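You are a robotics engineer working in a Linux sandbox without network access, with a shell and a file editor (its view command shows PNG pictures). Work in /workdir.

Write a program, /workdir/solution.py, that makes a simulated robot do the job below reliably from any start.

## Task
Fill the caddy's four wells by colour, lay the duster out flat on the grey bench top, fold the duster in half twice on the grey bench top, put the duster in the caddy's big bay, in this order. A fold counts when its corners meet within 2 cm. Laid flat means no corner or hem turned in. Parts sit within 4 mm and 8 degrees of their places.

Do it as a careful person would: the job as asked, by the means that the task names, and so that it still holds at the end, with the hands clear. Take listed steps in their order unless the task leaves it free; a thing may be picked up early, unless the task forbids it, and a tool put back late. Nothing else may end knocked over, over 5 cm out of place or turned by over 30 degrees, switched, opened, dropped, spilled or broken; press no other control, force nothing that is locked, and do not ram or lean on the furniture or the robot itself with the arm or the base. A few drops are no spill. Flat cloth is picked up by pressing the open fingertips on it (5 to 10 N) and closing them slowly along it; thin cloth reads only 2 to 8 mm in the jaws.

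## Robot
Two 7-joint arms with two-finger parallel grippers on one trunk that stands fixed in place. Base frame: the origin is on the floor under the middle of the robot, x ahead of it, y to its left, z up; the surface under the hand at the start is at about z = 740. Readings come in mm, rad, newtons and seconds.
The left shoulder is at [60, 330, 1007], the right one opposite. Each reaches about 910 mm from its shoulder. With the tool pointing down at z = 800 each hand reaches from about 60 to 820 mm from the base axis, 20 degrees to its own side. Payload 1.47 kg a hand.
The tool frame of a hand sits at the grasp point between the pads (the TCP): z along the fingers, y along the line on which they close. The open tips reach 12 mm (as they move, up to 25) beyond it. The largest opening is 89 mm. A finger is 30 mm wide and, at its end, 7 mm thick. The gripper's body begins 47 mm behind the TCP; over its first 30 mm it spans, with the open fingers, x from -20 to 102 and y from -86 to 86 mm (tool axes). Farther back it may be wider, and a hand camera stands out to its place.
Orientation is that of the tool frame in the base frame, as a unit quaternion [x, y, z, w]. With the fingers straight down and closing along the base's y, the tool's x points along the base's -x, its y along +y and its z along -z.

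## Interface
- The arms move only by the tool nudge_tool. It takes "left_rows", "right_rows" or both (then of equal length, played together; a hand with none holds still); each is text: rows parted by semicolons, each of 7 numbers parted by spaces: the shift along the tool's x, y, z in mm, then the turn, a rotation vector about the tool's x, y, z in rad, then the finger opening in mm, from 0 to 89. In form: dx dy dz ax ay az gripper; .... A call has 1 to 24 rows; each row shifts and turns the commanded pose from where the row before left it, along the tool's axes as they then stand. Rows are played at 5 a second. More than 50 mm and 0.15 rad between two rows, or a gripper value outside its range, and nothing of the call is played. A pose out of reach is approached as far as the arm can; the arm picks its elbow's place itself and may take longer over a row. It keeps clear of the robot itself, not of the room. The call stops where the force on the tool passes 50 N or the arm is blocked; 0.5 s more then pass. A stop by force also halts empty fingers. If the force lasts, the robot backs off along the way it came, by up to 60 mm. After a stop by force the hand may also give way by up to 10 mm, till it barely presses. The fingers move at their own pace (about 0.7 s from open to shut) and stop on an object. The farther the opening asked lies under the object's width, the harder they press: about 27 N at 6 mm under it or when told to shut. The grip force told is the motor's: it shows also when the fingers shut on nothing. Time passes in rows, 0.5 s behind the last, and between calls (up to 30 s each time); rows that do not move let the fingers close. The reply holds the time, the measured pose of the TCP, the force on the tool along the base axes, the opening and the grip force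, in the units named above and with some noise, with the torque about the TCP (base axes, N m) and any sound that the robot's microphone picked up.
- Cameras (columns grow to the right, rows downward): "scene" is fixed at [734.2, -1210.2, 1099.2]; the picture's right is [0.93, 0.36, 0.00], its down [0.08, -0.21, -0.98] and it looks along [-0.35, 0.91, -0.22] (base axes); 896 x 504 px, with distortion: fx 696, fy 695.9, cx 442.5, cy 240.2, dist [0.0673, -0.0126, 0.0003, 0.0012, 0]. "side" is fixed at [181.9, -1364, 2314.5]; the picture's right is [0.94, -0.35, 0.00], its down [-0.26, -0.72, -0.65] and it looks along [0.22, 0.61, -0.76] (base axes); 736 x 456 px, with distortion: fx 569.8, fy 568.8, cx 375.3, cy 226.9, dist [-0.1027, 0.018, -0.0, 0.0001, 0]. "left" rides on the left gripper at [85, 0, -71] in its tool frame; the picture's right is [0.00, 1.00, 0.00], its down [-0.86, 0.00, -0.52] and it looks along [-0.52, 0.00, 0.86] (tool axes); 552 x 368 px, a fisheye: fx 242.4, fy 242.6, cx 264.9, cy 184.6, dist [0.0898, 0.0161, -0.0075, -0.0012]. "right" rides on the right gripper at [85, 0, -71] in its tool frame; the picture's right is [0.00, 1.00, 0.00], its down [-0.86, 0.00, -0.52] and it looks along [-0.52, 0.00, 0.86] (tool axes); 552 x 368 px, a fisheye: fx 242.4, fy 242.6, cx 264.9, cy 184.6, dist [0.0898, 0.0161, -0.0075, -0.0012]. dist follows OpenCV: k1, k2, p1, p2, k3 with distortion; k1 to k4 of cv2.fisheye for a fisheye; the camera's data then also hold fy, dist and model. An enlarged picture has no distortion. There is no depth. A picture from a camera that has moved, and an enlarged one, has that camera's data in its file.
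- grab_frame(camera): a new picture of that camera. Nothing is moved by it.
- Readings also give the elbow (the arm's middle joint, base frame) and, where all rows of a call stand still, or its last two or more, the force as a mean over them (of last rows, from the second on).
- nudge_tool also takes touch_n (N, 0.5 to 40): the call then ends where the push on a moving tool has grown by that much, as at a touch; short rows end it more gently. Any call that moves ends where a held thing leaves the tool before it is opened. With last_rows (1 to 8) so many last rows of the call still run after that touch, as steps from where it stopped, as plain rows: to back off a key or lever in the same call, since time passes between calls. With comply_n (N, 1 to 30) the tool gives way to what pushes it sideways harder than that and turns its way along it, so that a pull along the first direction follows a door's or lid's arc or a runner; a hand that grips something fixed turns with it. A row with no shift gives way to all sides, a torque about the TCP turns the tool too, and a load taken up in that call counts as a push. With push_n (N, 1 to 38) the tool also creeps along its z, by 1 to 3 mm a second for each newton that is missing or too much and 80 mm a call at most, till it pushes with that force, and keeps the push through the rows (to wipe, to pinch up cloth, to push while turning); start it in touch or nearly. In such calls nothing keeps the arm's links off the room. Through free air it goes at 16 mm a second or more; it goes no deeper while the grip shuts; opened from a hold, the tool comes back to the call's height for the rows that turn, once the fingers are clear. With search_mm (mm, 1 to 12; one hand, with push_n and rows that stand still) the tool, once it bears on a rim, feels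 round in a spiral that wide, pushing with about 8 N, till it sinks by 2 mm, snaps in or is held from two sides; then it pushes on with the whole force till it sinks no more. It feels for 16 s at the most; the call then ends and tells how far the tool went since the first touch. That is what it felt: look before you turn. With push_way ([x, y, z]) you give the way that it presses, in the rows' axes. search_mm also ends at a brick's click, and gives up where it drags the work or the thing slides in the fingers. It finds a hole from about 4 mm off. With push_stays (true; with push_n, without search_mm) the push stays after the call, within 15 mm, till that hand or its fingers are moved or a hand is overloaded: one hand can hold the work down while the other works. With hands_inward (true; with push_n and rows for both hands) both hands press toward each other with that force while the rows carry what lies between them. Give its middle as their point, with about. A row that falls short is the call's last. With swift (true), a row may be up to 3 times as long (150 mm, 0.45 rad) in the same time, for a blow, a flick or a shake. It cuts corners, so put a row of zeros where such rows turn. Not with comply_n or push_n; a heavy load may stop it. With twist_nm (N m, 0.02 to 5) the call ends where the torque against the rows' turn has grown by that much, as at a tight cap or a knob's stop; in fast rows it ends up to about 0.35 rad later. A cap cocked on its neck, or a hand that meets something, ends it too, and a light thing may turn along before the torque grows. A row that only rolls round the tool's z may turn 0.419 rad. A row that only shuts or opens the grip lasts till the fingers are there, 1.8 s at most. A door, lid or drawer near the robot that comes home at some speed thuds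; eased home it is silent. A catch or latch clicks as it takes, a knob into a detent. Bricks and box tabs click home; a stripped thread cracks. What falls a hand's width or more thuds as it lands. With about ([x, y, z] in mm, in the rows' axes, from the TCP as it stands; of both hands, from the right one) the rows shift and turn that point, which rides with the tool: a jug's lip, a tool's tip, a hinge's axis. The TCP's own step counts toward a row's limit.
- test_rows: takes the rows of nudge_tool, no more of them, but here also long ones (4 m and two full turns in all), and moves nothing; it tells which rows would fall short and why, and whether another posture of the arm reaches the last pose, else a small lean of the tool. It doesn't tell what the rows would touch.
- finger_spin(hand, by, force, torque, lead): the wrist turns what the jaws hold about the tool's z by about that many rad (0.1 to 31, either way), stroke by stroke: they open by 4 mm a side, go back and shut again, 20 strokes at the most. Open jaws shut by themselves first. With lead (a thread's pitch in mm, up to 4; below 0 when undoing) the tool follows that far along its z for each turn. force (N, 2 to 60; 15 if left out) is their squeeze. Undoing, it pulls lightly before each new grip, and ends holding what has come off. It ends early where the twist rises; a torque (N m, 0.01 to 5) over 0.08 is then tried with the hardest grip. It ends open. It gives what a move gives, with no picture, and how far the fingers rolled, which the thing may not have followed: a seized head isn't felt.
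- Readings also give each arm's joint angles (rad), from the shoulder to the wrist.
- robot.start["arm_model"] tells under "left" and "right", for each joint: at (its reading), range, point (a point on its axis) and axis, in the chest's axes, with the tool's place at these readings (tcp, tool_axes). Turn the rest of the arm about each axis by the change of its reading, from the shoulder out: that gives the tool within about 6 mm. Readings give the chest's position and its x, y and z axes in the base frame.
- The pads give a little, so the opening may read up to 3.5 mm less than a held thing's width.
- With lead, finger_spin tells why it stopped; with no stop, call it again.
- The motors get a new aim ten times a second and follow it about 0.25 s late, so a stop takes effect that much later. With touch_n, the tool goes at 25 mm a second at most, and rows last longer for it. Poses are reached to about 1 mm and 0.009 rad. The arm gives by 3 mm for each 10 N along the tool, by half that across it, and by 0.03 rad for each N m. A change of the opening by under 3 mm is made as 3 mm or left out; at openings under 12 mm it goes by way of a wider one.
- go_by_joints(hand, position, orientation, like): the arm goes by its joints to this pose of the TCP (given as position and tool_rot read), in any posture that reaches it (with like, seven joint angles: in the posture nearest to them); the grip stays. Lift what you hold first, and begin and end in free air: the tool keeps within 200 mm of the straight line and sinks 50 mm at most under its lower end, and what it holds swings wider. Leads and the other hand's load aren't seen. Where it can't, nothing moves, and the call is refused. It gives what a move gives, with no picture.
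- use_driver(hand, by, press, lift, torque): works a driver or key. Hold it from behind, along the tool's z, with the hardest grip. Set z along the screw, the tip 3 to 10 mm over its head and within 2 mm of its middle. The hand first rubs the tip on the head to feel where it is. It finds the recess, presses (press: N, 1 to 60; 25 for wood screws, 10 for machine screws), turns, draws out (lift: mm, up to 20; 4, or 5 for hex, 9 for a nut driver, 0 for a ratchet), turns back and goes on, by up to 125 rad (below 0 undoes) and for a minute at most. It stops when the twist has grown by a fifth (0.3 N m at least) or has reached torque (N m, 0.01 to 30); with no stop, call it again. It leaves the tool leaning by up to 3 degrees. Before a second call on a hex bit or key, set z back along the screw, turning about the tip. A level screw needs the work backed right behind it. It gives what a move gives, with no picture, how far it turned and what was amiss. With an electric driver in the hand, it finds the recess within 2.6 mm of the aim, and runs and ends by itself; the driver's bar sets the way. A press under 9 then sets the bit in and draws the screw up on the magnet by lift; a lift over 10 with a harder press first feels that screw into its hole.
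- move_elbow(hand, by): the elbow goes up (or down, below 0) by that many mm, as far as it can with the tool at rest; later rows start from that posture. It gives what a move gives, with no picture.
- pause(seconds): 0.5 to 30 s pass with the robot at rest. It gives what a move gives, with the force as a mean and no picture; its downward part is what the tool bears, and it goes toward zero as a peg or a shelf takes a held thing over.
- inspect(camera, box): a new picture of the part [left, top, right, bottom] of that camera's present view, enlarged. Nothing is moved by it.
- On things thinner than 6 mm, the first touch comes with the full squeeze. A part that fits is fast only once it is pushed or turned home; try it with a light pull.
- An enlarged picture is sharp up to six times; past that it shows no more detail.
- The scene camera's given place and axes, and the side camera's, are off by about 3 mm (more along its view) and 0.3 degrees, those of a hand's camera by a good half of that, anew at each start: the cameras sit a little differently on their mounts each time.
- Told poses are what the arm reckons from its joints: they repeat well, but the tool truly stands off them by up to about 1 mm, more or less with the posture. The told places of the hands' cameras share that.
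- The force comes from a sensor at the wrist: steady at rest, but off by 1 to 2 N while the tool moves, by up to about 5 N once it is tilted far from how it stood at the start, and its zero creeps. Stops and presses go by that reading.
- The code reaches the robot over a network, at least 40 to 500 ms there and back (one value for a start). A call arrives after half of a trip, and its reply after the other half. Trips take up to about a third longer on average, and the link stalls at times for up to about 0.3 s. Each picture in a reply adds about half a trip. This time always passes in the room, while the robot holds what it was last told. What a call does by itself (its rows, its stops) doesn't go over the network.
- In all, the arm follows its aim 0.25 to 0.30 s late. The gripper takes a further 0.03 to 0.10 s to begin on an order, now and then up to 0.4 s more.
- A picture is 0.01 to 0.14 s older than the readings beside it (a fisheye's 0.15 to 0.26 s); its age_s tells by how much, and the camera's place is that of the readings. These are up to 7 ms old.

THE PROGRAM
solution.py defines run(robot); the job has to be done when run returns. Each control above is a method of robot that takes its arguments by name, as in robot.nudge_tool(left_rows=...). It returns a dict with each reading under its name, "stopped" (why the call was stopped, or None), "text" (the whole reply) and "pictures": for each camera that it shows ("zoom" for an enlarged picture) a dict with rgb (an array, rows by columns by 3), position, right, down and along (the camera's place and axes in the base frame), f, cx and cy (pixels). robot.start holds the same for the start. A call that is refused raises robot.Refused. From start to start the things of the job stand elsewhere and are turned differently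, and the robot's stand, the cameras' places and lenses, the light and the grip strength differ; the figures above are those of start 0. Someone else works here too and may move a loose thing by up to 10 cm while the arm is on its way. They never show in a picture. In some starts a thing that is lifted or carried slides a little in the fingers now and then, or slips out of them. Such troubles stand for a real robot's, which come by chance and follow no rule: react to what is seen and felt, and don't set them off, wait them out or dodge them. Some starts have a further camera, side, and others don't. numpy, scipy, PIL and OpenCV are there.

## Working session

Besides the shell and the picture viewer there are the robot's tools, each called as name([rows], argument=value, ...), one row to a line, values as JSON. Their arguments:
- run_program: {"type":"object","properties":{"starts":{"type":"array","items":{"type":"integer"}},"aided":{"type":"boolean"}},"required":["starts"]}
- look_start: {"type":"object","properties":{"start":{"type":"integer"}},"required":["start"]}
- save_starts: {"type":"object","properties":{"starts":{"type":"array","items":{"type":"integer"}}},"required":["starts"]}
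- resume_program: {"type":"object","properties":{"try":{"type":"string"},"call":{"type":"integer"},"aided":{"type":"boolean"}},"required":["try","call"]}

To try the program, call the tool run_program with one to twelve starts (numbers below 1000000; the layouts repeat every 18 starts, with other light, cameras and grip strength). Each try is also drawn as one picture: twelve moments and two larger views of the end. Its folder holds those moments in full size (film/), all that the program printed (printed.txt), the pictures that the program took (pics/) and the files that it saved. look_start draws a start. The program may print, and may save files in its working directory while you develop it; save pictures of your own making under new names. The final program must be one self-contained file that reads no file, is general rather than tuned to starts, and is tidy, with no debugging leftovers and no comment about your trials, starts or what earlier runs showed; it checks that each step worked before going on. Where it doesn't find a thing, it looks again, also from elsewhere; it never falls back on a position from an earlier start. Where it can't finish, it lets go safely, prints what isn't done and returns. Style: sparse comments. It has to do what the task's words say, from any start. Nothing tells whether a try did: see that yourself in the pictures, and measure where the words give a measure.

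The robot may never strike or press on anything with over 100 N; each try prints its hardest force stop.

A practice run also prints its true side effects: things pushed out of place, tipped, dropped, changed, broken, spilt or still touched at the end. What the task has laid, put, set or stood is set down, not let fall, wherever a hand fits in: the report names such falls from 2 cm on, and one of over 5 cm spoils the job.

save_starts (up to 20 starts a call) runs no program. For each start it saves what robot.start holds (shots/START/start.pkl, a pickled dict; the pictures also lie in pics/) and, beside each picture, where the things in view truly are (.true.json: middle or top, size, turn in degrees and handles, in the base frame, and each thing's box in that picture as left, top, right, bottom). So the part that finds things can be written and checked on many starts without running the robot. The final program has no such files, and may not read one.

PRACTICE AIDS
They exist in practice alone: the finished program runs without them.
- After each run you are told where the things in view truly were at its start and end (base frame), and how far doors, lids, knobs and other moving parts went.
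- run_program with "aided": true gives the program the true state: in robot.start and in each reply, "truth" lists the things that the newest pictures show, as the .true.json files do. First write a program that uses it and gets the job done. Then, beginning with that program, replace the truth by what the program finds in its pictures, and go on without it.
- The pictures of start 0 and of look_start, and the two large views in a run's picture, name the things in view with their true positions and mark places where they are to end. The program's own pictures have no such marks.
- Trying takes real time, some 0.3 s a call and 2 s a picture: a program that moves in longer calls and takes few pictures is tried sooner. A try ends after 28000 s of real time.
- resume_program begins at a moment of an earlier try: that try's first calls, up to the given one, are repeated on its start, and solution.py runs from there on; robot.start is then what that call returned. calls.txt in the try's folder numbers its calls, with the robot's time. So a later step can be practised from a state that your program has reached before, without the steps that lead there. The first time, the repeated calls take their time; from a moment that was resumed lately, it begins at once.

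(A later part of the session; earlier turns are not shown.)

```bash
cd /workdir/dev; ls -la; wc -l *.py; cat a_core.py
```

```text
total 208
drwxr-xr-x 2 agent agent  4096 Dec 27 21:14 .
drwxr-xr-x 9 agent agent  4096 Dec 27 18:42 ..
-rw-r--r-- 1 agent agent 13234 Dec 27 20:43 a_core.py
-rw-r--r-- 1 agent agent  7491 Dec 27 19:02 b_see.py
-rw-r--r-- 1 agent agent  5243 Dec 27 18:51 base.py
-rw-r--r-- 1 agent agent 12405 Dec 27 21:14 c_wells.py
-rw-r--r-- 1 agent agent  7248 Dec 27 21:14 d_outline.py
-rw-r--r-- 1 agent agent  4788 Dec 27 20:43 dbg.py
-rw-r--r-- 1 agent agent  1351 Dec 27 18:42 e1.py
-rw-r--r-- 1 agent agent   461 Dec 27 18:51 e2.py
-rw-r--r-- 1 agent agent   864 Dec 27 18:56 e3.py
-rw-r--r-- 1 agent agent 21318 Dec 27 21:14 e_cloth.py
-rw-r--r-- 1 agent agent  1489 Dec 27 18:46 ex.py
-rw-r--r-- 1 agent agent  2057 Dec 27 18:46 kin.py
-rw-r--r-- 1 agent agent   403 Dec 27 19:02 m1.py
-rw-r--r-- 1 agent agent   914 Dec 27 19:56 m2.py
-rw-r--r-- 1 agent agent  1173 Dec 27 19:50 m3.py
-rwxr-xr-x 1 agent agent   113 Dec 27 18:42 mk.sh
-rw-r--r-- 1 agent agent   788 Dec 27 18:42 mont.py
-rw-r--r-- 1 agent agent 19549 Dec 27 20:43 old_e_cloth13.py
-rw-r--r-- 1 agent agent   258 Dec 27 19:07 pk.py
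-rw-r--r-- 1 agent agent   757 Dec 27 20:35 rows.py
-rw-r--r-- 1 agent agent  1717 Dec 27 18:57 t1.py
-rw-r--r-- 1 agent agent   835 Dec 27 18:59 t2.py
-rw-r--r-- 1 agent agent   562 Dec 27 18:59 t3.py
-rw-r--r-- 1 agent agent  1151 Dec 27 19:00 t4.py
-rw-r--r-- 1 agent agent  1121 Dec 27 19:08 t5.py
-rw-r--r-- 1 agent agent  1245 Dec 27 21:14 t6.py
-rw-r--r-- 1 agent agent   535 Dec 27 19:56 t7.py
-rw-r--r-- 1 agent agent  2453 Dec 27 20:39 t8.py
-rw-r--r-- 1 agent agent  1532 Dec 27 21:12 t9.py
-rw-r--r-- 1 agent agent   760 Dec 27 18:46 t_kin.py
-rw-r--r-- 1 agent agent   490 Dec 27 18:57 util.py
   333 a_core.py
   151 b_see.py
   134 base.py
   266 c_wells.py
   134 d_outline.py
   114 dbg.py
    23 e1.py
     9 e2.py
    19 e3.py
   428 e_cloth.py
    37 ex.py
    50 kin.py
    11 m1.py
    25 m2.py
    33 m3.py
    18 mont.py
   403 old_e_cloth13.py
     7 pk.py
    14 rows.py
    31 t1.py
    15 t2.py
     8 t3.py
    21 t4.py
    17 t5.py
    21 t6.py
     8 t7.py
    42 t8.py
    25 t9.py
    15 t_kin.py
    14 util.py
  2426 total
"""Fills the caddy's wells by colour, lays the duster out, folds it twice and puts it in the big bay."""
import itertools
import math

import cv2
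import numpy as np
from scipy import ndimage, optimize
from scipy.spatial.transform import Rotation as Rot

HANDS = ('left', 'right')
SIDE = {'left': 1, 'right': -1}
BENCH = 740.0
UP = np.array([0.0, 0.0, 1.0])


class GiveUp(Exception):
    pass


# ---------------------------------------------------------------- geometry

def vec(*a):
    return np.array(a, float)


def at(xy, height):
    return vec(xy[0], xy[1], BENCH + height)


def norm(v):
    return float(np.linalg.norm(v))


def unit(v):
    return np.asarray(v, float) / (norm(v) + 1e-12)


def way(deg):
    return vec(math.cos(math.radians(deg)), math.sin(math.radians(deg)))


def heading(v):
    return math.degrees(math.atan2(v[1], v[0]))


def wrap(deg, near=0.0, period=360.0):
    return (deg - near + period / 2) % period - period / 2 + near


def perp(v):
    return vec(-v[1], v[0])


def turn(axis, deg):
    return cv2.Rodrigues(unit(axis) * math.radians(deg))[0]


def rotvec(R):
    return Rot.from_matrix(R).as_rotvec()


def tool(yaw, lean=0.0, toward=None):
    """Fingers down with the camera side at the heading yaw, then leant so that they point toward a heading."""
    d = way(yaw if toward is None else toward)
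    return turn(vec(d[1], -d[0], 0), lean) @ turn(UP, yaw) @ np.diag([1.0, -1.0, -1.0])


class Chain:
    """Kinematics of one arm, from the robot's own arm model."""

    def __init__(self, model, chest, axes):
        A = np.array(axes, float).T
        self.at = np.array(model['at'])
        self.lo, self.hi = np.array(model['range']).T
        self.points = np.array(model['point']) @ A.T + chest
        self.axes = np.array([unit(a) for a in np.array(model['axis']) @ A.T])
        self.tcp = A @ model['tcp'] + chest
        self.R = Rot.from_matrix(A @ np.array(model['tool_axes']).T).as_matrix()
        self.K = [np.cross(np.eye(3), a) for a in self.axes]
        self.shoulder = self.points[0]
        self.span = self.longest()

    def forward(self, q):
        M, t = np.eye(3), np.zeros(3)
        P, W = np.empty((7, 3)), np.empty((7, 3))
        for i, d in enumerate(q - self.at):
            P[i], W[i] = M @ self.points[i] + t, M @ self.axes[i]
            M = M @ (np.eye(3) + math.sin(d) * self.K[i] + (1 - math.cos(d)) * self.K[i] @ self.K[i])
            t = P[i] - M @ self.points[i]
        return M @ self.tcp + t, M @ self.R, P, W

    def longest(self):
        P = self.points
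        back = self.R.T @ (P[5] - self.tcp)
        self.wrist_back, self.wrist_side = -back[2], norm(back[:2])
        return norm(P[3] - P[0]) + norm(P[5] - P[3])

    def spare(self, p, R):
        """How many mm of reach the arm has left at this pose."""
        d = p - self.wrist_back * R[:, 2] - self.shoulder
        along = d @ R[:, 2]
        return self.span - math.hypot(along, norm(d - along * R[:, 2]) - self.wrist_side)

    def solve(self, p, R):
        """Joint angles with the elbow up, or None."""
        q = vec(heading(p - self.shoulder) * math.pi / 180 * np.sign(self.axes[0][2]), 0.3, 0, 2.0, 0, 0.6, 0)
        lo, hi = self.lo + 0.1, self.hi - 0.1
        weights = vec(1, 1, 0.2, 1, 0.5, 1, 1)
        for _ in range(120):
            c, C, P, W = self.forward(q)
            e = np.r_[p - c, 250 * rotvec(R @ C.T)]
            if norm(e) < 0.5:
                return q
            J = np.vstack([np.cross(W, c - P).T, 250 * W.T]) * weights
            dq = weights * (J.T @ np.linalg.solve(J @ J.T + 40 * np.eye(6), e * min(1, 90 / norm(e))))
            q = np.clip(q + dq * min(1, 0.3 / (np.abs(dq).max() + 1e-9)), lo, hi)
        return None

    def bones(self, p, R):
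        """Points along the forearm, the wrist and the gripper's body at a pose."""
        q = self.solve(p, R)
        if q is None:
            return None
        P = self.forward(q)[2]
        line = [P[3], P[4], P[5], p - self.wrist_back * R[:, 2], p - 70 * R[:, 2]]
        return np.vstack([np.linspace(a, b, 8) for a, b in zip(line, line[1:])] + [p + R @ (55, 0, -75)])


# ---------------------------------------------------------------- pictures

def project(cam, P):
    P = np.asarray(P, float) - cam['position']
    x, y, z = P @ cam['right'], P @ cam['down'], P @ cam['along']
    if cam.get('model') == 'fisheye':
        r = np.hypot(x, y) + 1e-9
        t = np.arctan2(r, z)
        k = cam['dist']
        s = np.minimum(t, 1.5)
        s = t * (1 + s * s * (k[0] + s * s * (k[1] + s * s * (k[2] + s * s * k[3])))) / r
    else:
        s = 1 / np.maximum(z, 1e-3)
    return np.stack([cam['f'] * x * s + cam['cx'], cam.get('fy', cam['f']) * y * s + cam['cy']], -1)


def rays(cam, uv):
    uv = np.asarray(uv, float)
    x, y = (uv[..., 0] - cam['cx']) / cam['f'], (uv[..., 1] - cam['cy']) / cam.get('fy', cam['f'])
    z = np.ones_like(x)
    if cam.get('model') == 'fisheye':
        r = np.hypot(x, y) + 1e-9
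        t = np.linspace(0, 1.5, 300)
        k = cam['dist']
        t = np.interp(r, t * (1 + t * t * (k[0] + t * t * (k[1] + t * t * (k[2] + t * t * k[3])))), t)
        x, y, z = x * np.sin(t) / r, y * np.sin(t) / r, np.cos(t)
    return x[..., None] * cam['right'] + y[..., None] * cam['down'] + z[..., None] * cam['along']


def on_level(cam, uv, height):
    d = rays(cam, uv)
    reach = (BENCH + height - cam['position'][2]) / np.minimum(d[..., 2], -1e-3)
    return (cam['position'] + d * reach[..., None])[..., :2]


class Plan:
    """A level grid over the bench: rows run along x, columns along y."""

    def __init__(self, middle, half, cell, height):
        half = np.broadcast_to(half, 2)
        self.origin, self.cell = np.asarray(middle[:2], float) - half, cell
        self.shape = tuple(int(2 * h / cell) + 1 for h in half)
        self.xy = self.origin + cell * np.stack(np.indices(self.shape), -1)
        self.points = np.dstack([self.xy, np.full(self.shape, BENCH + height)])

    def take(self, cam, image):
        uv = project(cam, self.points).astype(np.float32)
        return cv2.remap(image.astype(np.float32), uv[..., 0], uv[..., 1], cv2.INTER_LINEAR)

    def read(self, image, xy):
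        ij = (np.asarray(xy, float) - self.origin) / self.cell
        return ndimage.map_coordinates(image.astype(np.float32), np.moveaxis(ij, -1, 0), order=1)


HUES = {'red': (-16, 9, 0.42), 'orange': (8, 29, 0.48), 'yellow': (41, 64, 0.45), 'green': (100, 165, 0.33),
        'blue': (186, 209, 0.5), 'navy': (209, 240, 0.3)}


def grey_of(pic):
    """The colour that the bench's grey has in a wide picture."""
    px = pic['rgb'].reshape(-1, 3).astype(float)
    px = px[(px.min(1) > 0.8 * px.max(1)) & (px.max(1) > 70)]
    level = px.sum(1)
    return np.median(px[level >= np.percentile(level, 40)], 0)


def sort_colours(pic, grey):
    rgb = cv2.GaussianBlur(pic['rgb'].astype(np.float32), (0, 0), 0.6) / grey.astype(np.float32)
    hue, sat, val = cv2.split(cv2.cvtColor(rgb, cv2.COLOR_RGB2HSV))
    hue = np.where(hue > 300, hue - 360, hue)
    pic['masks'] = {name: (hue >= a) & (hue < b) & (sat > s) & (val > 0.14) for name, (a, b, s) in HUES.items()}
    pic['masks']['dark'] = (val < 0.45) & (sat < 0.33)
    pic['masks']['pale'] = (val > 0.45) & (sat < 0.16)
    pic['hsv'] = hue, sat, val
    return pic


# ---------------------------------------------------------------- the robot

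class Rig:
    """Motion and pictures in base coordinates."""

    def __init__(self, robot):
        self.robot = robot
        start = self.now = robot.start
        self.chain = {h: Chain(start['arm_model'][h], np.array(start['chest position']), start['chest axes'])
                      for h in HANDS}
        self.opening = {h: 89.0 for h in HANDS}
        self.grey, self.mount, self.first = {}, {}, {}
        for h in HANDS:
            pic = dict(start['pictures'][h])
            p, R = self.pose(h)
            self.grey[h] = grey_of(pic)
            self.mount[h] = [R.T @ (pic['position'] - p)] + [R.T @ pic[k] for k in ('right', 'down', 'along')]
            self.first[h] = sort_colours(pic, self.grey[h])

    def pose(self, h):
        return np.array(self.now[h + '_position'], float), Rot.from_quat(self.now[h + '_tool_rot']).as_matrix()

    def width(self, h):
        return self.now[h + '_width']

    def force(self, h):
        return np.array(self.now.get(h + '_mean force', self.now[h + '_contact_force']), float)

    def nudge(self, paths, **options):
        """Plays rows of (place, axes, opening) for each hand. Returns why it stopped, if it did."""
        count = len(next(iter(paths.values())))
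        last = {h: self.pose(h) for h in paths}
        for first in range(0, count, 24):
            rows = {}
            for h, path in paths.items():
                text = []
                for p, R, opening in path[first:first + 24]:
                    shift, spin = last[h][1].T @ (p - last[h][0]), rotvec(last[h][1].T @ R)
                    text.append('%.2f %.2f %.2f %.4f %.4f %.4f %.1f' % (*shift, *spin, opening))
                    last[h], self.opening[h] = (p, R), opening
                rows[h + '_rows'] = ';'.join(text)
            self.now = self.robot.nudge_tool(**rows, **options)
            if self.now['stopped']:
                return self.now['stopped']
        return None

    def move(self, legs, step=40.0, rest=1, **options):
        """Straight legs for one hand or both. A leg ends at (place, axes, opening); None keeps a value."""
        legs = {h: v if isinstance(v, list) else [v] for h, v in legs.items()}
        here = {h: (*self.pose(h), self.opening[h]) for h in legs}
        paths = {h: [] for h in legs}
        for k in range(len(next(iter(legs.values())))):
            there = {h: tuple(old if new is None else new for new, old in itertools.zip_longest(legs[h][k], here[h]))
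                     for h in legs}
            spin = {h: rotvec(here[h][1].T @ there[h][1]) for h in legs}
            n = max(math.ceil(max(norm(there[h][0] - here[h][0]) / step, norm(spin[h]) / 0.14, 1)) for h in legs)
            for h in legs:
                paths[h] += [(here[h][0] + (there[h][0] - here[h][0]) * i / n,
                              here[h][1] @ cv2.Rodrigues(spin[h] * i / n)[0], there[h][2]) for i in range(1, n + 1)]
            here = there
        return self.nudge({h: paths[h] + [here[h]] * rest for h in legs}, **options)

    def trim(self, h, p, R, within=0.35):
        for _ in range(3):
            q, Q = self.pose(h)
            if norm(q - p) < within and norm(rotvec(Q.T @ R)) < 0.005:
                break
            self.move({h: (p, R)})

    def set_fingers(self, **openings):
        return self.nudge({h: [(*self.pose(h), w)] * 2 for h, w in openings.items()})

    def swing(self, h, p, R):
        """Goes through free air into an elbow-up posture."""
        q = self.chain[h].solve(p, R)
        like = {} if q is None else {'like': q.tolist()}
        try:
            self.now = self.robot.go_by_joints(hand=h, position=p.tolist(),
                                               orientation=Rot.from_matrix(R).as_quat().tolist(), **like)
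        except self.robot.Refused:
            return False
        return True

    def straighten(self, *hands):
        """Brings a free arm whose elbow has wandered back into the elbow-up posture."""
        for h in hands:
            p, R = self.pose(h)
            q = self.chain[h].solve(p, R)
            if q is not None and norm(self.chain[h].forward(q)[2][3] - self.now[h + '_elbow']) > 110:
                log('straighten', h, self.now[h + '_elbow'], self.chain[h].forward(q)[2][3], self.now[h + '_joint angles'])
                self.swing(h, p, R)

    def raise_elbows(self):
        for h in HANDS:
            if self.now[h + '_elbow'][2] < self.chain[h].shoulder[2] + 90:
                before = self.now[h + '_elbow']
                self.now = self.robot.move_elbow(hand=h, by=150)
                log('elbow', h, before, self.now[h + '_elbow'])

    @staticmethod
    def parked(h):
        return at((400, SIDE[h] * 400), 330), tool(0, 18), 89

    def camera(self, h):
        p, R = self.pose(h)
        place, right, down, along = self.mount[h]
        return dict(self.first[h], position=p + R @ place, right=R @ right, down=R @ down, along=R @ along)

    def over(self, h, xy, height, R):
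        """Where the tool has to be for its camera to stand over a place."""
        return at(xy - (R @ self.mount[h][0])[:2], height)

    def picture(self, h):
        return sort_colours(dict(self.robot.grab_frame(camera=h)['pictures'][h]), self.grey[h])

    def close_up(self, h, points):
        """An enlarged picture that takes in these points."""
        cam = self.camera(h)
        size = np.array(cam['rgb'].shape[1::-1])
        uv = project(cam, points)
        lo = np.clip(uv.min(0), 0, size - 40)
        hi = np.clip(uv.max(0), lo + 40, size)
        reply = self.robot.inspect(camera=h, box=[int(v) for v in (*lo, *hi)])
        return sort_colours(dict(reply['pictures']['zoom']), self.grey[h])


def disc(xy, radius, *heights):
    return np.array([at(xy + radius * way(a), z) for z in heights for a in range(0, 360, 30)])
```

```bash
cd /workdir/dev; cat e_cloth.py
```

```text
# ---------------------------------------------------------------- holding the duster

FINGERTIP = vec(0, 0, 26)
PINCH, MOVES = 36, 8
NEARBY = np.array(sorted(itertools.product(range(-54, 55, 2), repeat=2), key=norm), float)


class Hold:
    """Where and how a hand pinches. sweep is how far the hand moves while its fingers close."""

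    def __init__(self, hand, xy, yaw, lean, opening, cost):
        self.hand, self.xy, self.yaw, self.lean, self.opening, self.cost = hand, xy, yaw, lean, opening, cost
        self.sweep, self.spin = vec(0, 0), 0.0


class Hands:
    """Pinching, carrying and laying cloth with one hand or both."""

    def __init__(self, rig, bench):
        self.rig, self.bench = rig, bench
        self.holds = []

    def pose(self, h, xy, height, yaw, lean=0.0, toward=None):
        """The pose with the fingertips at this place, leant outward as far as the reach needs."""
        chain = self.rig.chain[h]
        d = unit(xy - chain.shoulder[:2])
        if abs(d @ way(yaw)) > 0.8:
            d = way(yaw) * np.sign(d @ way(yaw))
        for more in range(0, 60, 2):
            R = turn(vec(d[1], -d[0], 0), more) @ tool(yaw, lean, toward)
            p = at(xy, height + 14 * abs(R[2, 0]) + 8 * abs(R[2, 1])) - R @ FINGERTIP
            if chain.spare(p, R) > 17:
                break
        return p, R

    def options(self, h, spot, closing, opening, slack=0, spin=0.0):
        """Holds that close along about this direction. spot gives the place for a direction; spin is a turn to come."""
        chain, found = self.rig.chain[h], []
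        for off in range(-slack, slack + 1, 15):
            xy = spot(way(heading(closing) + off))
            if xy is None:
                continue
            outward = heading(xy - chain.shoulder[:2])
            for flip in (90, -90):
                yaw = wrap(heading(closing) + off + flip, outward)
                twist = max(abs(yaw - outward), abs(yaw + spin - outward))
                for lean in range(0, 37 * (twist < 140), 3):
                    R = tool(yaw, lean, yaw + 180 * (abs(yaw - outward) > 90))
                    p = at(xy, 14 * abs(R[2, 0])) - R @ FINGERTIP
                    if chain.spare(p, R) > 18 and self.bench.room(p + gripper_points(opening) @ R.T) > 6:
                        cost = 0.015 * lean + 0.012 * abs(off) + 0.002 * max(0, twist - 90)
                        found.append(Hold(h, xy, yaw, lean * (1 if abs(yaw - outward) <= 90 else -1), opening, cost))
                        break
        return found

    def choose(self, *options):
        """The cheapest choice of one hold per hand that the arms can take together."""
        choices = [holds for holds in itertools.product(*options)
                   if len(holds) == 1 or norm(holds[0].xy + holds[0].sweep - holds[1].xy - holds[1].sweep) > 145]
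        for holds in sorted(choices, key=lambda holds: sum(k.cost for k in holds))[:12]:
            bones = [self.rig.chain[k.hand].bones(*self.pose(k.hand, k.xy, 0, k.yaw, k.lean)) for k in holds]
            if all(b is not None for b in bones) and (
                    len(bones) == 1 or np.linalg.norm(bones[0][:, None] - bones[1], axis=2).min() > 155):
                return list(holds)
        return []

    def touch_down(self, holds):
        rig = self.rig
        low = {k.hand: self.pose(k.hand, k.xy, 0, k.yaw, k.lean) for k in holds}
        high = {k.hand: 150 + 60 * (self.bench.from_caddy(k.xy) < 120) for k in holds}
        if rig.move({k.hand: [(*self.pose(k.hand, k.xy, high[k.hand], k.yaw, k.lean), k.opening),
                              (low[k.hand][0] + 20 * UP, low[k.hand][1])] for k in holds}, step=45):
            return False
        for k in holds:
            rig.move({k.hand: (low[k.hand][0] - 12 * UP,)}, step=4, touch_n=3, rest=0)
            log('touch', k.hand, k.xy, k.yaw, k.lean, rig.pose(k.hand)[0][2] - low[k.hand][0][2])
        return True

    def close(self, holds, force=7):
        rig = self.rig
        shares = np.r_[0, 0, np.linspace(0, 1, int(holds[0].opening / 4.2) + 1)[1:], 1, 1]
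        paths = {}
        for k in holds:
            p, R = rig.pose(k.hand)
            paths[k.hand] = [(p + np.r_[k.sweep, 0] * s, R, k.opening * (1 - s)) for s in shares]
            k.xy = k.xy + k.sweep
        rig.nudge(paths, push_n=force)
        self.holds += holds
        log('pinched', [rig.width(k.hand) for k in holds])
        return self.all_held()

    def pinch(self, holds):
        return self.touch_down(holds) and self.close(holds)

    def has(self, hold):
        return 0.55 < self.rig.width(hold.hand) < 25

    def all_held(self):
        return all(map(self.has, self.holds))

    def middle(self):
        return np.mean([k.xy for k in self.holds], 0)

    def carry(self, *stations, step=30.0, rest=1):
        """Takes the holds as one piece through stations of (middle, height[, turn, lean, toward])."""
        legs = {k.hand: [] for k in self.holds}
        for xy, height, *more in stations:
            spin, lean = (more[0], more[1:]) if more else (0, [])
            M, middle = turn(UP, spin)[:2, :2], self.middle()
            for k in self.holds:
                k.xy, k.yaw, k.sweep = xy + M @ (k.xy - middle), k.yaw + spin, M @ k.sweep
                legs[k.hand].append(self.pose(k.hand, k.xy, height, k.yaw, *lean))
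        why = self.rig.move(legs, step=step, rest=rest)
        if why or not self.all_held():
            log('carry failed', why and why[:60], [self.rig.width(k.hand) for k in self.holds])
        elif height > 100:
            self.rig.raise_elbows()
        return not why and self.all_held()

    def tauten(self, most):
        """Draws the left hand away from the right till the cloth between them pulls."""
        rig = self.rig
        left, right = sorted(self.holds, key=lambda k: k.hand)
        apart, (p, _) = unit(left.xy - right.xy), rig.pose('left')
        if most > 4:
            why = rig.move({'left': (p + most * np.r_[apart, 0],)}, step=3.5, touch_n=3, rest=0)
            left.xy = left.xy + ((rig.pose('left')[0] - p)[:2] @ apart - 5 * bool(why)) * apart
            log('taut', norm(rig.pose('left')[0] - p), norm(left.xy - right.xy), bool(why), rig.width('left'), rig.width('right'))
        return self.all_held()

    def let_go(self, iron=False):
        """Opens the fingers. With iron they press on the cloth meanwhile, which spreads the pleat out again."""
        rig, paths = self.rig, {}
        if iron:
            opening = self.holds[0].opening
            shares = np.r_[0, 0, 0, np.linspace(13 / opening, 1.1, int(opening / 6)), 1.1]
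            for k in self.holds:
                p, R = rig.pose(k.hand)
                paths[k.hand] = [(p - np.r_[k.sweep, 0] * s, R, k.opening * s) for s in shares]
            rig.nudge(paths, push_n=4)
        else:
            rig.set_fingers(**{k.hand: 20 for k in self.holds})
        self.back_off([k.hand for k in self.holds])
        self.holds = []

    def back_off(self, hands):
        legs = {}
        for h in hands:
            p, R = self.rig.pose(h)
            tips = p + R @ FINGERTIP
            legs[h] = [(p - 30 * R[:, 2],), self.pose(h, tips[:2], max(160, tips[2] - BENCH), heading(R[:, 0]))]
        self.rig.move(legs, rest=0)

    def set_down(self, near):
        """After a failed move: lays down what is still held, and frees the hands."""
        rig = self.rig
        for k in self.holds:
            p, R = rig.pose(k.hand)
            k.xy, k.yaw = (p + R @ FINGERTIP)[:2], heading(R[:, 0])
        height = min(rig.pose(k.hand)[0][2] for k in self.holds) - BENCH - FINGERTIP[2]
        if height > 45:
            self.carry((self.middle(), max(height, 420)), (near, 420), (near + (0, 90), 30))
        self.let_go()


# ---------------------------------------------------------------- laying out and folding

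class Duster:
    def __init__(self, rig, bench):
        self.rig, self.bench, self.hands = rig, bench, Hands(rig, bench)
        self.place = vec(max(bench.front + DUSTER / 2 + 22, 570), max(bench.caddy_side + DUSTER / 2 + 75, 0))
        self.near = self.place
        self.outline, self.missed = None, []

    def view(self, h, near, others):
        rig = self.rig
        R = tool(0, 18)
        p = rig.over(h, near - (50, 0), 370, R)
        while rig.chain[h].spare(p, R) < 20:
            p[:2] += 10 * unit(rig.chain[h].shoulder[:2] - p[:2])
        rig.move({h: (p, R, 89), **others}, step=48, rest=2)
        rig.straighten(h, *others)
        return find_duster(rig.close_up(h, disc(near, 270, 0)), near)

    def look(self):
        """Finds the whole duster from above."""
        elsewhere = [self.place + d for d in ((0, 300), (0, -300), (100, 0))]
        for _ in range(6):
            h = 'left' if self.near[1] > -80 else 'right'
            other = HANDS[h == 'left']
            self.outline, whole = self.view(h, self.near, {other: self.rig.parked(other)})
            if self.outline is not None:
                self.near = self.outline.middle
                if whole:
                    return self.outline
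            elif elsewhere:
                self.near = elsewhere.pop(0)
        raise GiveUp('the duster was not found')

    def spot_by(self, site):
        """Gives, for a closing direction, the place nearest to a site with both fingers on the cloth.
        Where other layers may lie close behind a flat hem, only half of each finger is on it."""
        o = self.outline
        places = site.xy + NEARBY
        places = places[places[:, 0] > self.bench.front + 20]
        across = (0, 12) if site.clean > 0.45 and o.share < 0.7 else (-11, 11)

        def spot(closing):
            inward = perp(closing) * math.copysign(1, perp(closing) @ site.inward)
            feet = [a * (PINCH / 2 + 6) * closing + b * inward for a in (-1, 1) for b in across]
            good = np.all([o.covers(places + f) for f in feet], 0)
            return places[good.argmax()] if good.any() else None
        return spot

    def pair_holds(self, a, b, hem):
        """The cheapest way to take two sites so that the hands can then turn to face the robot."""
        along, plans = unit(b.xy - a.xy), []
        spots = self.spot_by(a), self.spot_by(b)
        for order in (HANDS, HANDS[::-1]):
            spin = wrap(90 - heading(-along * SIDE[order[0]]))
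            if abs(spin) > 112:
                continue
            options = [self.hands.options(h, spot, along, PINCH, 90, spin) for h, spot in zip(order, spots)]
            for holds, inward in zip(options, (along, -along)):
                for k in holds:
                    k.sweep = 16 * (way(k.yaw + 90) @ inward) * way(k.yaw + 90)
            holds = self.hands.choose(*options)
            if holds:
                misses_edge = hem and order == HANDS
                plans.append((sum(k.cost for k in holds) + 0.002 * abs(spin) + 1.6 * misses_edge, holds))
        return min(plans, key=lambda v: v[0], default=(0, None))

    def best_pair(self):
        """Two single-layer places far apart, best the two ends of one hem: (worth, holds, way to the body)."""
        pairs = []
        for a, b in itertools.permutations([s for s in self.outline.sites() if s.clean > 0.25], 2):
            length, along = norm(b.xy - a.xy), unit(b.xy - a.xy)
            if length < 170:
                continue
            if length < DUSTER + 12 and min(a.forth @ along, -b.back @ along) > 0.955:
                worth, body = 0.8 + 0.005 * (length - 200) + 0.4 * (a.square + b.square), perp(along)
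            elif along[1] > 0:
                worth, body = 0.6 * min(1, length / 250) * np.clip((a.aside + b.aside) / 110, 0.2, 1), None
            else:
                continue
            pairs.append((worth * math.sqrt(a.clean * b.clean) * min(a.clean, b.clean) ** 0.5, a, b, body))
        best, tried = (0.0, None, None), []
        for worth, a, b, body in sorted(pairs, key=lambda v: -v[0]):
            if worth < best[0] or len(tried) > 9:
                break
            if all(norm(a.xy - p) + norm(b.xy - q) > 35 for p, q in tried):
                tried.append((a.xy, b.xy))
                cost, holds = self.pair_holds(a, b, body is not None)
                worth *= (1 - 0.15 * cost) * self.untried(a) * self.untried(b)
                if holds and worth > best[0]:
                    best = worth, holds, body
        return best

    def untried(self, site):
        return 0.5 ** sum(norm(site.xy - xy) < 45 for xy in self.missed)

    def pinch(self, holds):
        if self.hands.pinch(holds):
            return True
        self.missed += [k.xy for k in holds if not self.hands.has(k)]
        return False

    def lay_pair(self, body=None):
        """Lifts both holds, pulls the cloth taut and trails it out flat. body is the way to it from a held hem."""
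        hands = self.hands
        left, right = sorted(hands.holds, key=lambda k: k.hand)
        here, spin = hands.middle(), wrap(90 - heading(left.xy - right.xy))
        hem = body is not None
        back = vec(np.sign((turn(UP, spin)[:2, :2] @ body)[0]) if hem else -1, 0)
        height, drift = (305, body) if hem else (345, unit(self.near - here))
        end = self.place - (DUSTER / 2 - 12) * back
        if not hands.carry((here + 25 * drift, 90), (here + 70 * drift, height), (self.place, height, spin)):
            return False
        if not hands.tauten(30 if hem else 380 - norm(left.xy - right.xy)):
            return False
        end[1] = max(end[1], self.bench.caddy_side + 85 + norm(left.xy - right.xy) / 2)
        if back[0] < 0:
            edge = vec(self.bench.front, end[1])
            run = [(edge - (35, 0), height), (edge - (35, 0), height - 110), (edge + (90, 0), 90)]
        else:
            run = [(end + 370 * back, height), (end + 360 * back, 258), (end + 260 * back, 225)]
        if not hands.carry(run[0], step=40, rest=2) or not hands.carry(*run[1:], (end + 60 * back, 28), (end, 3), step=24):
            return False
        hands.let_go(iron=True)
        self.near, self.missed = vec(self.place[0], end[1]), []
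        return True

    def best_tip(self):
        """A hold, by the left hand if it can, at the place that stands out most freely, and the turn to give it.
        A fold that leaves the place is turned to land first, so that its halves can fall apart."""
        o, options = self.outline, []
        rated = [((0.3 + 0.6 * s.clean + 0.4 * s.square + 0.3 * s.sharp + 0.006 * norm(s.xy - o.middle)) * self.untried(s), s)
                 for s in o.sites()]
        for (worth, site), h in itertools.product(sorted(rated, key=lambda v: -v[0])[:8], HANDS):
            holds = self.hands.options(h, self.spot_by(site), site.forth, PINCH, 90)
            for k in holds:
                spin = np.clip(k.yaw, -30, 30) - k.yaw if site.fold is None else wrap(90 - heading(site.fold), -25 - k.yaw)
                k.cost += 0.02 * norm(k.xy - site.xy) + 0.004 * abs(spin) + 0.03 * max(0, abs(k.yaw + spin + 25) - 90)
                k.spin = np.clip(k.yaw + spin, -135, 85) - k.yaw
            options += [(worth - 0.2 * k.cost - 2 * (h == 'right'), k, site) for k in self.hands.choose(holds)]
        if not options:
            raise GiveUp('the duster is out of reach')
        _, hold, site = max(options, key=lambda v: v[0])
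        show(self.outline, [hold], 'unfurl' + ('' if site.fold is None else ' k%.0f' % hold.spin))
        return hold

    def second_hold(self, first):
        """A single-layer place for the right hand, off the diagonal that runs to the trailing corner."""
        sites = self.outline.sites()
        tail = max(sites, key=lambda s: norm(s.xy - first.xy))
        length = norm(tail.xy - first.xy)
        slant = 0.7 * max(0, 350 - length)
        rated = [(s.clean * np.clip((norm(s.xy - tail.xy) + slant) / 120, 0.15, 1.25), s)
                 for s in sites if norm(s.xy - first.xy) > 190]
        options = []
        for worth, site in sorted(rated, key=lambda v: -v[0])[:8]:
            holds = self.hands.options('right', self.spot_by(site), site.forth, PINCH, 90)
            options += [(worth * (1 - 0.15 * k.cost), k) for k in self.hands.choose(holds, [first])[:1]]
        worth, hold = max(options, key=lambda v: v[0], default=(0, None))
        show(self.outline, [hold] if hold else [], '2nd %.2f L%.0f' % (worth, length))
        return hold if worth > 0.35 and length > 265 else None

    def unfurl(self):
        """Lets the duster hang from one hand and trails it out to the left; then the other hand joins in."""
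        hands, hold = self.hands, self.best_tip()
        start = vec(self.place[0] - 40, max(self.bench.caddy_side, -150))
        if not self.pinch([hold]):
            return False
        drift = unit(self.near - hold.xy)
        if not hands.carry((hold.xy + 40 * drift, 200), (hold.xy + 60 * drift, 430), (start + (0, 30), 430, hold.spin), rest=3):
            return False
        if hold.hand == 'right' or not hands.carry((start + (0, 100), 345), (start + (0, 400), 55), (start + (0, 470), 14)):
            return False
        hold.lean, hold.cost = 0, 0
        self.near, self.missed = start + (0, 290), []
        self.outline, _ = self.view('right', start + (0, 200), {})
        second = self.outline and self.second_hold(hold)
        return bool(second) and self.pinch([second]) and self.lay_pair()

    def is_flat(self):
        o = self.outline
        lengths, gaps = o.rectangle()
        creased = o.creases.sum() * o.plan.cell ** 2
        if o.share > 0.8:
            log('flat?', o.share, np.round(lengths), np.round(gaps), creased, truth='duster')
        return o.share > 0.92 and min(lengths) > DUSTER - 17 and max(gaps) < 10.5 and creased < 800

    def lay_flat(self):
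        best, stalls = 0.0, 0
        for _ in range(MOVES):
            o = self.look()
            if self.is_flat():
                show(o, [], 'FLAT')
                return True
            stalls = stalls + 1 if o.share < min(best + 0.04, 0.8) else 0
            best = max(best, o.share)
            worth, holds, body = self.best_pair()
            if worth > 0.31 + 0.3 * stalls and stalls < 3:
                show(o, holds, '%s %.2f' % ('pair' if body is None else 'hem', worth))
                done = self.pinch(holds) and self.lay_pair(body)
            else:
                best, stalls = 0.0, 0
                done = self.unfurl()
            if not done and self.hands.holds:
                self.hands.set_down(self.place)
        show(self.look(), [], 'end')
        return False

    def crease(self, across):
        """The line that halves the duster: its middle, its direction, and its length."""
        lines = self.outline.lines()
        i = max(range(4), key=lambda i: perp(lines[i][1]) @ across)
        (a, da), (b, db), (c, dc), (d, dd) = lines[i:] + lines[:i]
        along = unit(da - dc)
        ends = [m + e * cross(along, (a + c) / 2 - m) / cross(along, e) for m, e in ((d, dd), (b, db))]
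        return (ends[0] + ends[1]) / 2, along, norm(ends[1] - ends[0])

    def fold(self, holds, toward, end):
        """Lifts the duster by its crease, so that the halves hang together, and lays both down the same way."""
        hands = self.hands
        if not holds or not hands.touch_down(holds) or not hands.close(holds):
            return False
        middle = hands.middle()
        spin = wrap(heading(toward) - holds[0].yaw - 90, 0, 180)
        if not hands.carry((middle, 160), (end - 190 * toward, 160, spin), step=22, rest=2):
            return False
        lean = 0, 35, heading(-toward)
        if not hands.carry((end - 150 * toward, 115), (end - 40 * toward, 25, *lean), (end, 4, *lean), step=15):
            return False
        hands.let_go()
        self.near = end - 65 * toward
        return True

    def fold_first(self):
        middle, along, length = self.crease(vec(1, 0))
        along = along * np.sign(along[1])
        holds = self.hands.choose(*[
            self.hands.options(h, lambda _: middle + SIDE[h] * (length / 2 - 20) * along, perp(along), 36) for h in HANDS])
        return self.fold(holds, vec(-1, 0), self.place - (90, 0))

    def fold_second(self):
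        middle, along, _ = self.crease(vec(0, 1))
        holds = self.hands.choose(self.hands.options('left', lambda _: middle, perp(along), 44))
        return self.fold(holds, vec(0, 1), vec(middle[0], self.place[1] + 20))

    def stow(self):
        hands, bay, ahead = self.hands, self.bench.bay, self.bench.ahead
        middle, along, _ = self.crease(vec(0, 1))
        body = perp(along) * -np.sign(perp(along)[1])
        spin = wrap(heading(ahead) - heading(body))
        holds = hands.choose(hands.options('right', lambda _: middle - 33 * body, body, 68, 0, spin))
        if not holds or not hands.touch_down(holds) or not hands.close(holds, force=9):
            return False
        if not hands.carry((middle, 80), (middle + 10 * body, 240), (bay + 40 * ahead, 240, spin),
                           (bay + 60 * ahead, 125), step=35, rest=2):
            return False
        if not hands.carry((bay + 45 * ahead, 85), (bay - 5 * ahead, 28), (bay - 33 * ahead, 12), step=12):
            return False
        hands.let_go(iron=True)
        self.near = bay
        return True
```

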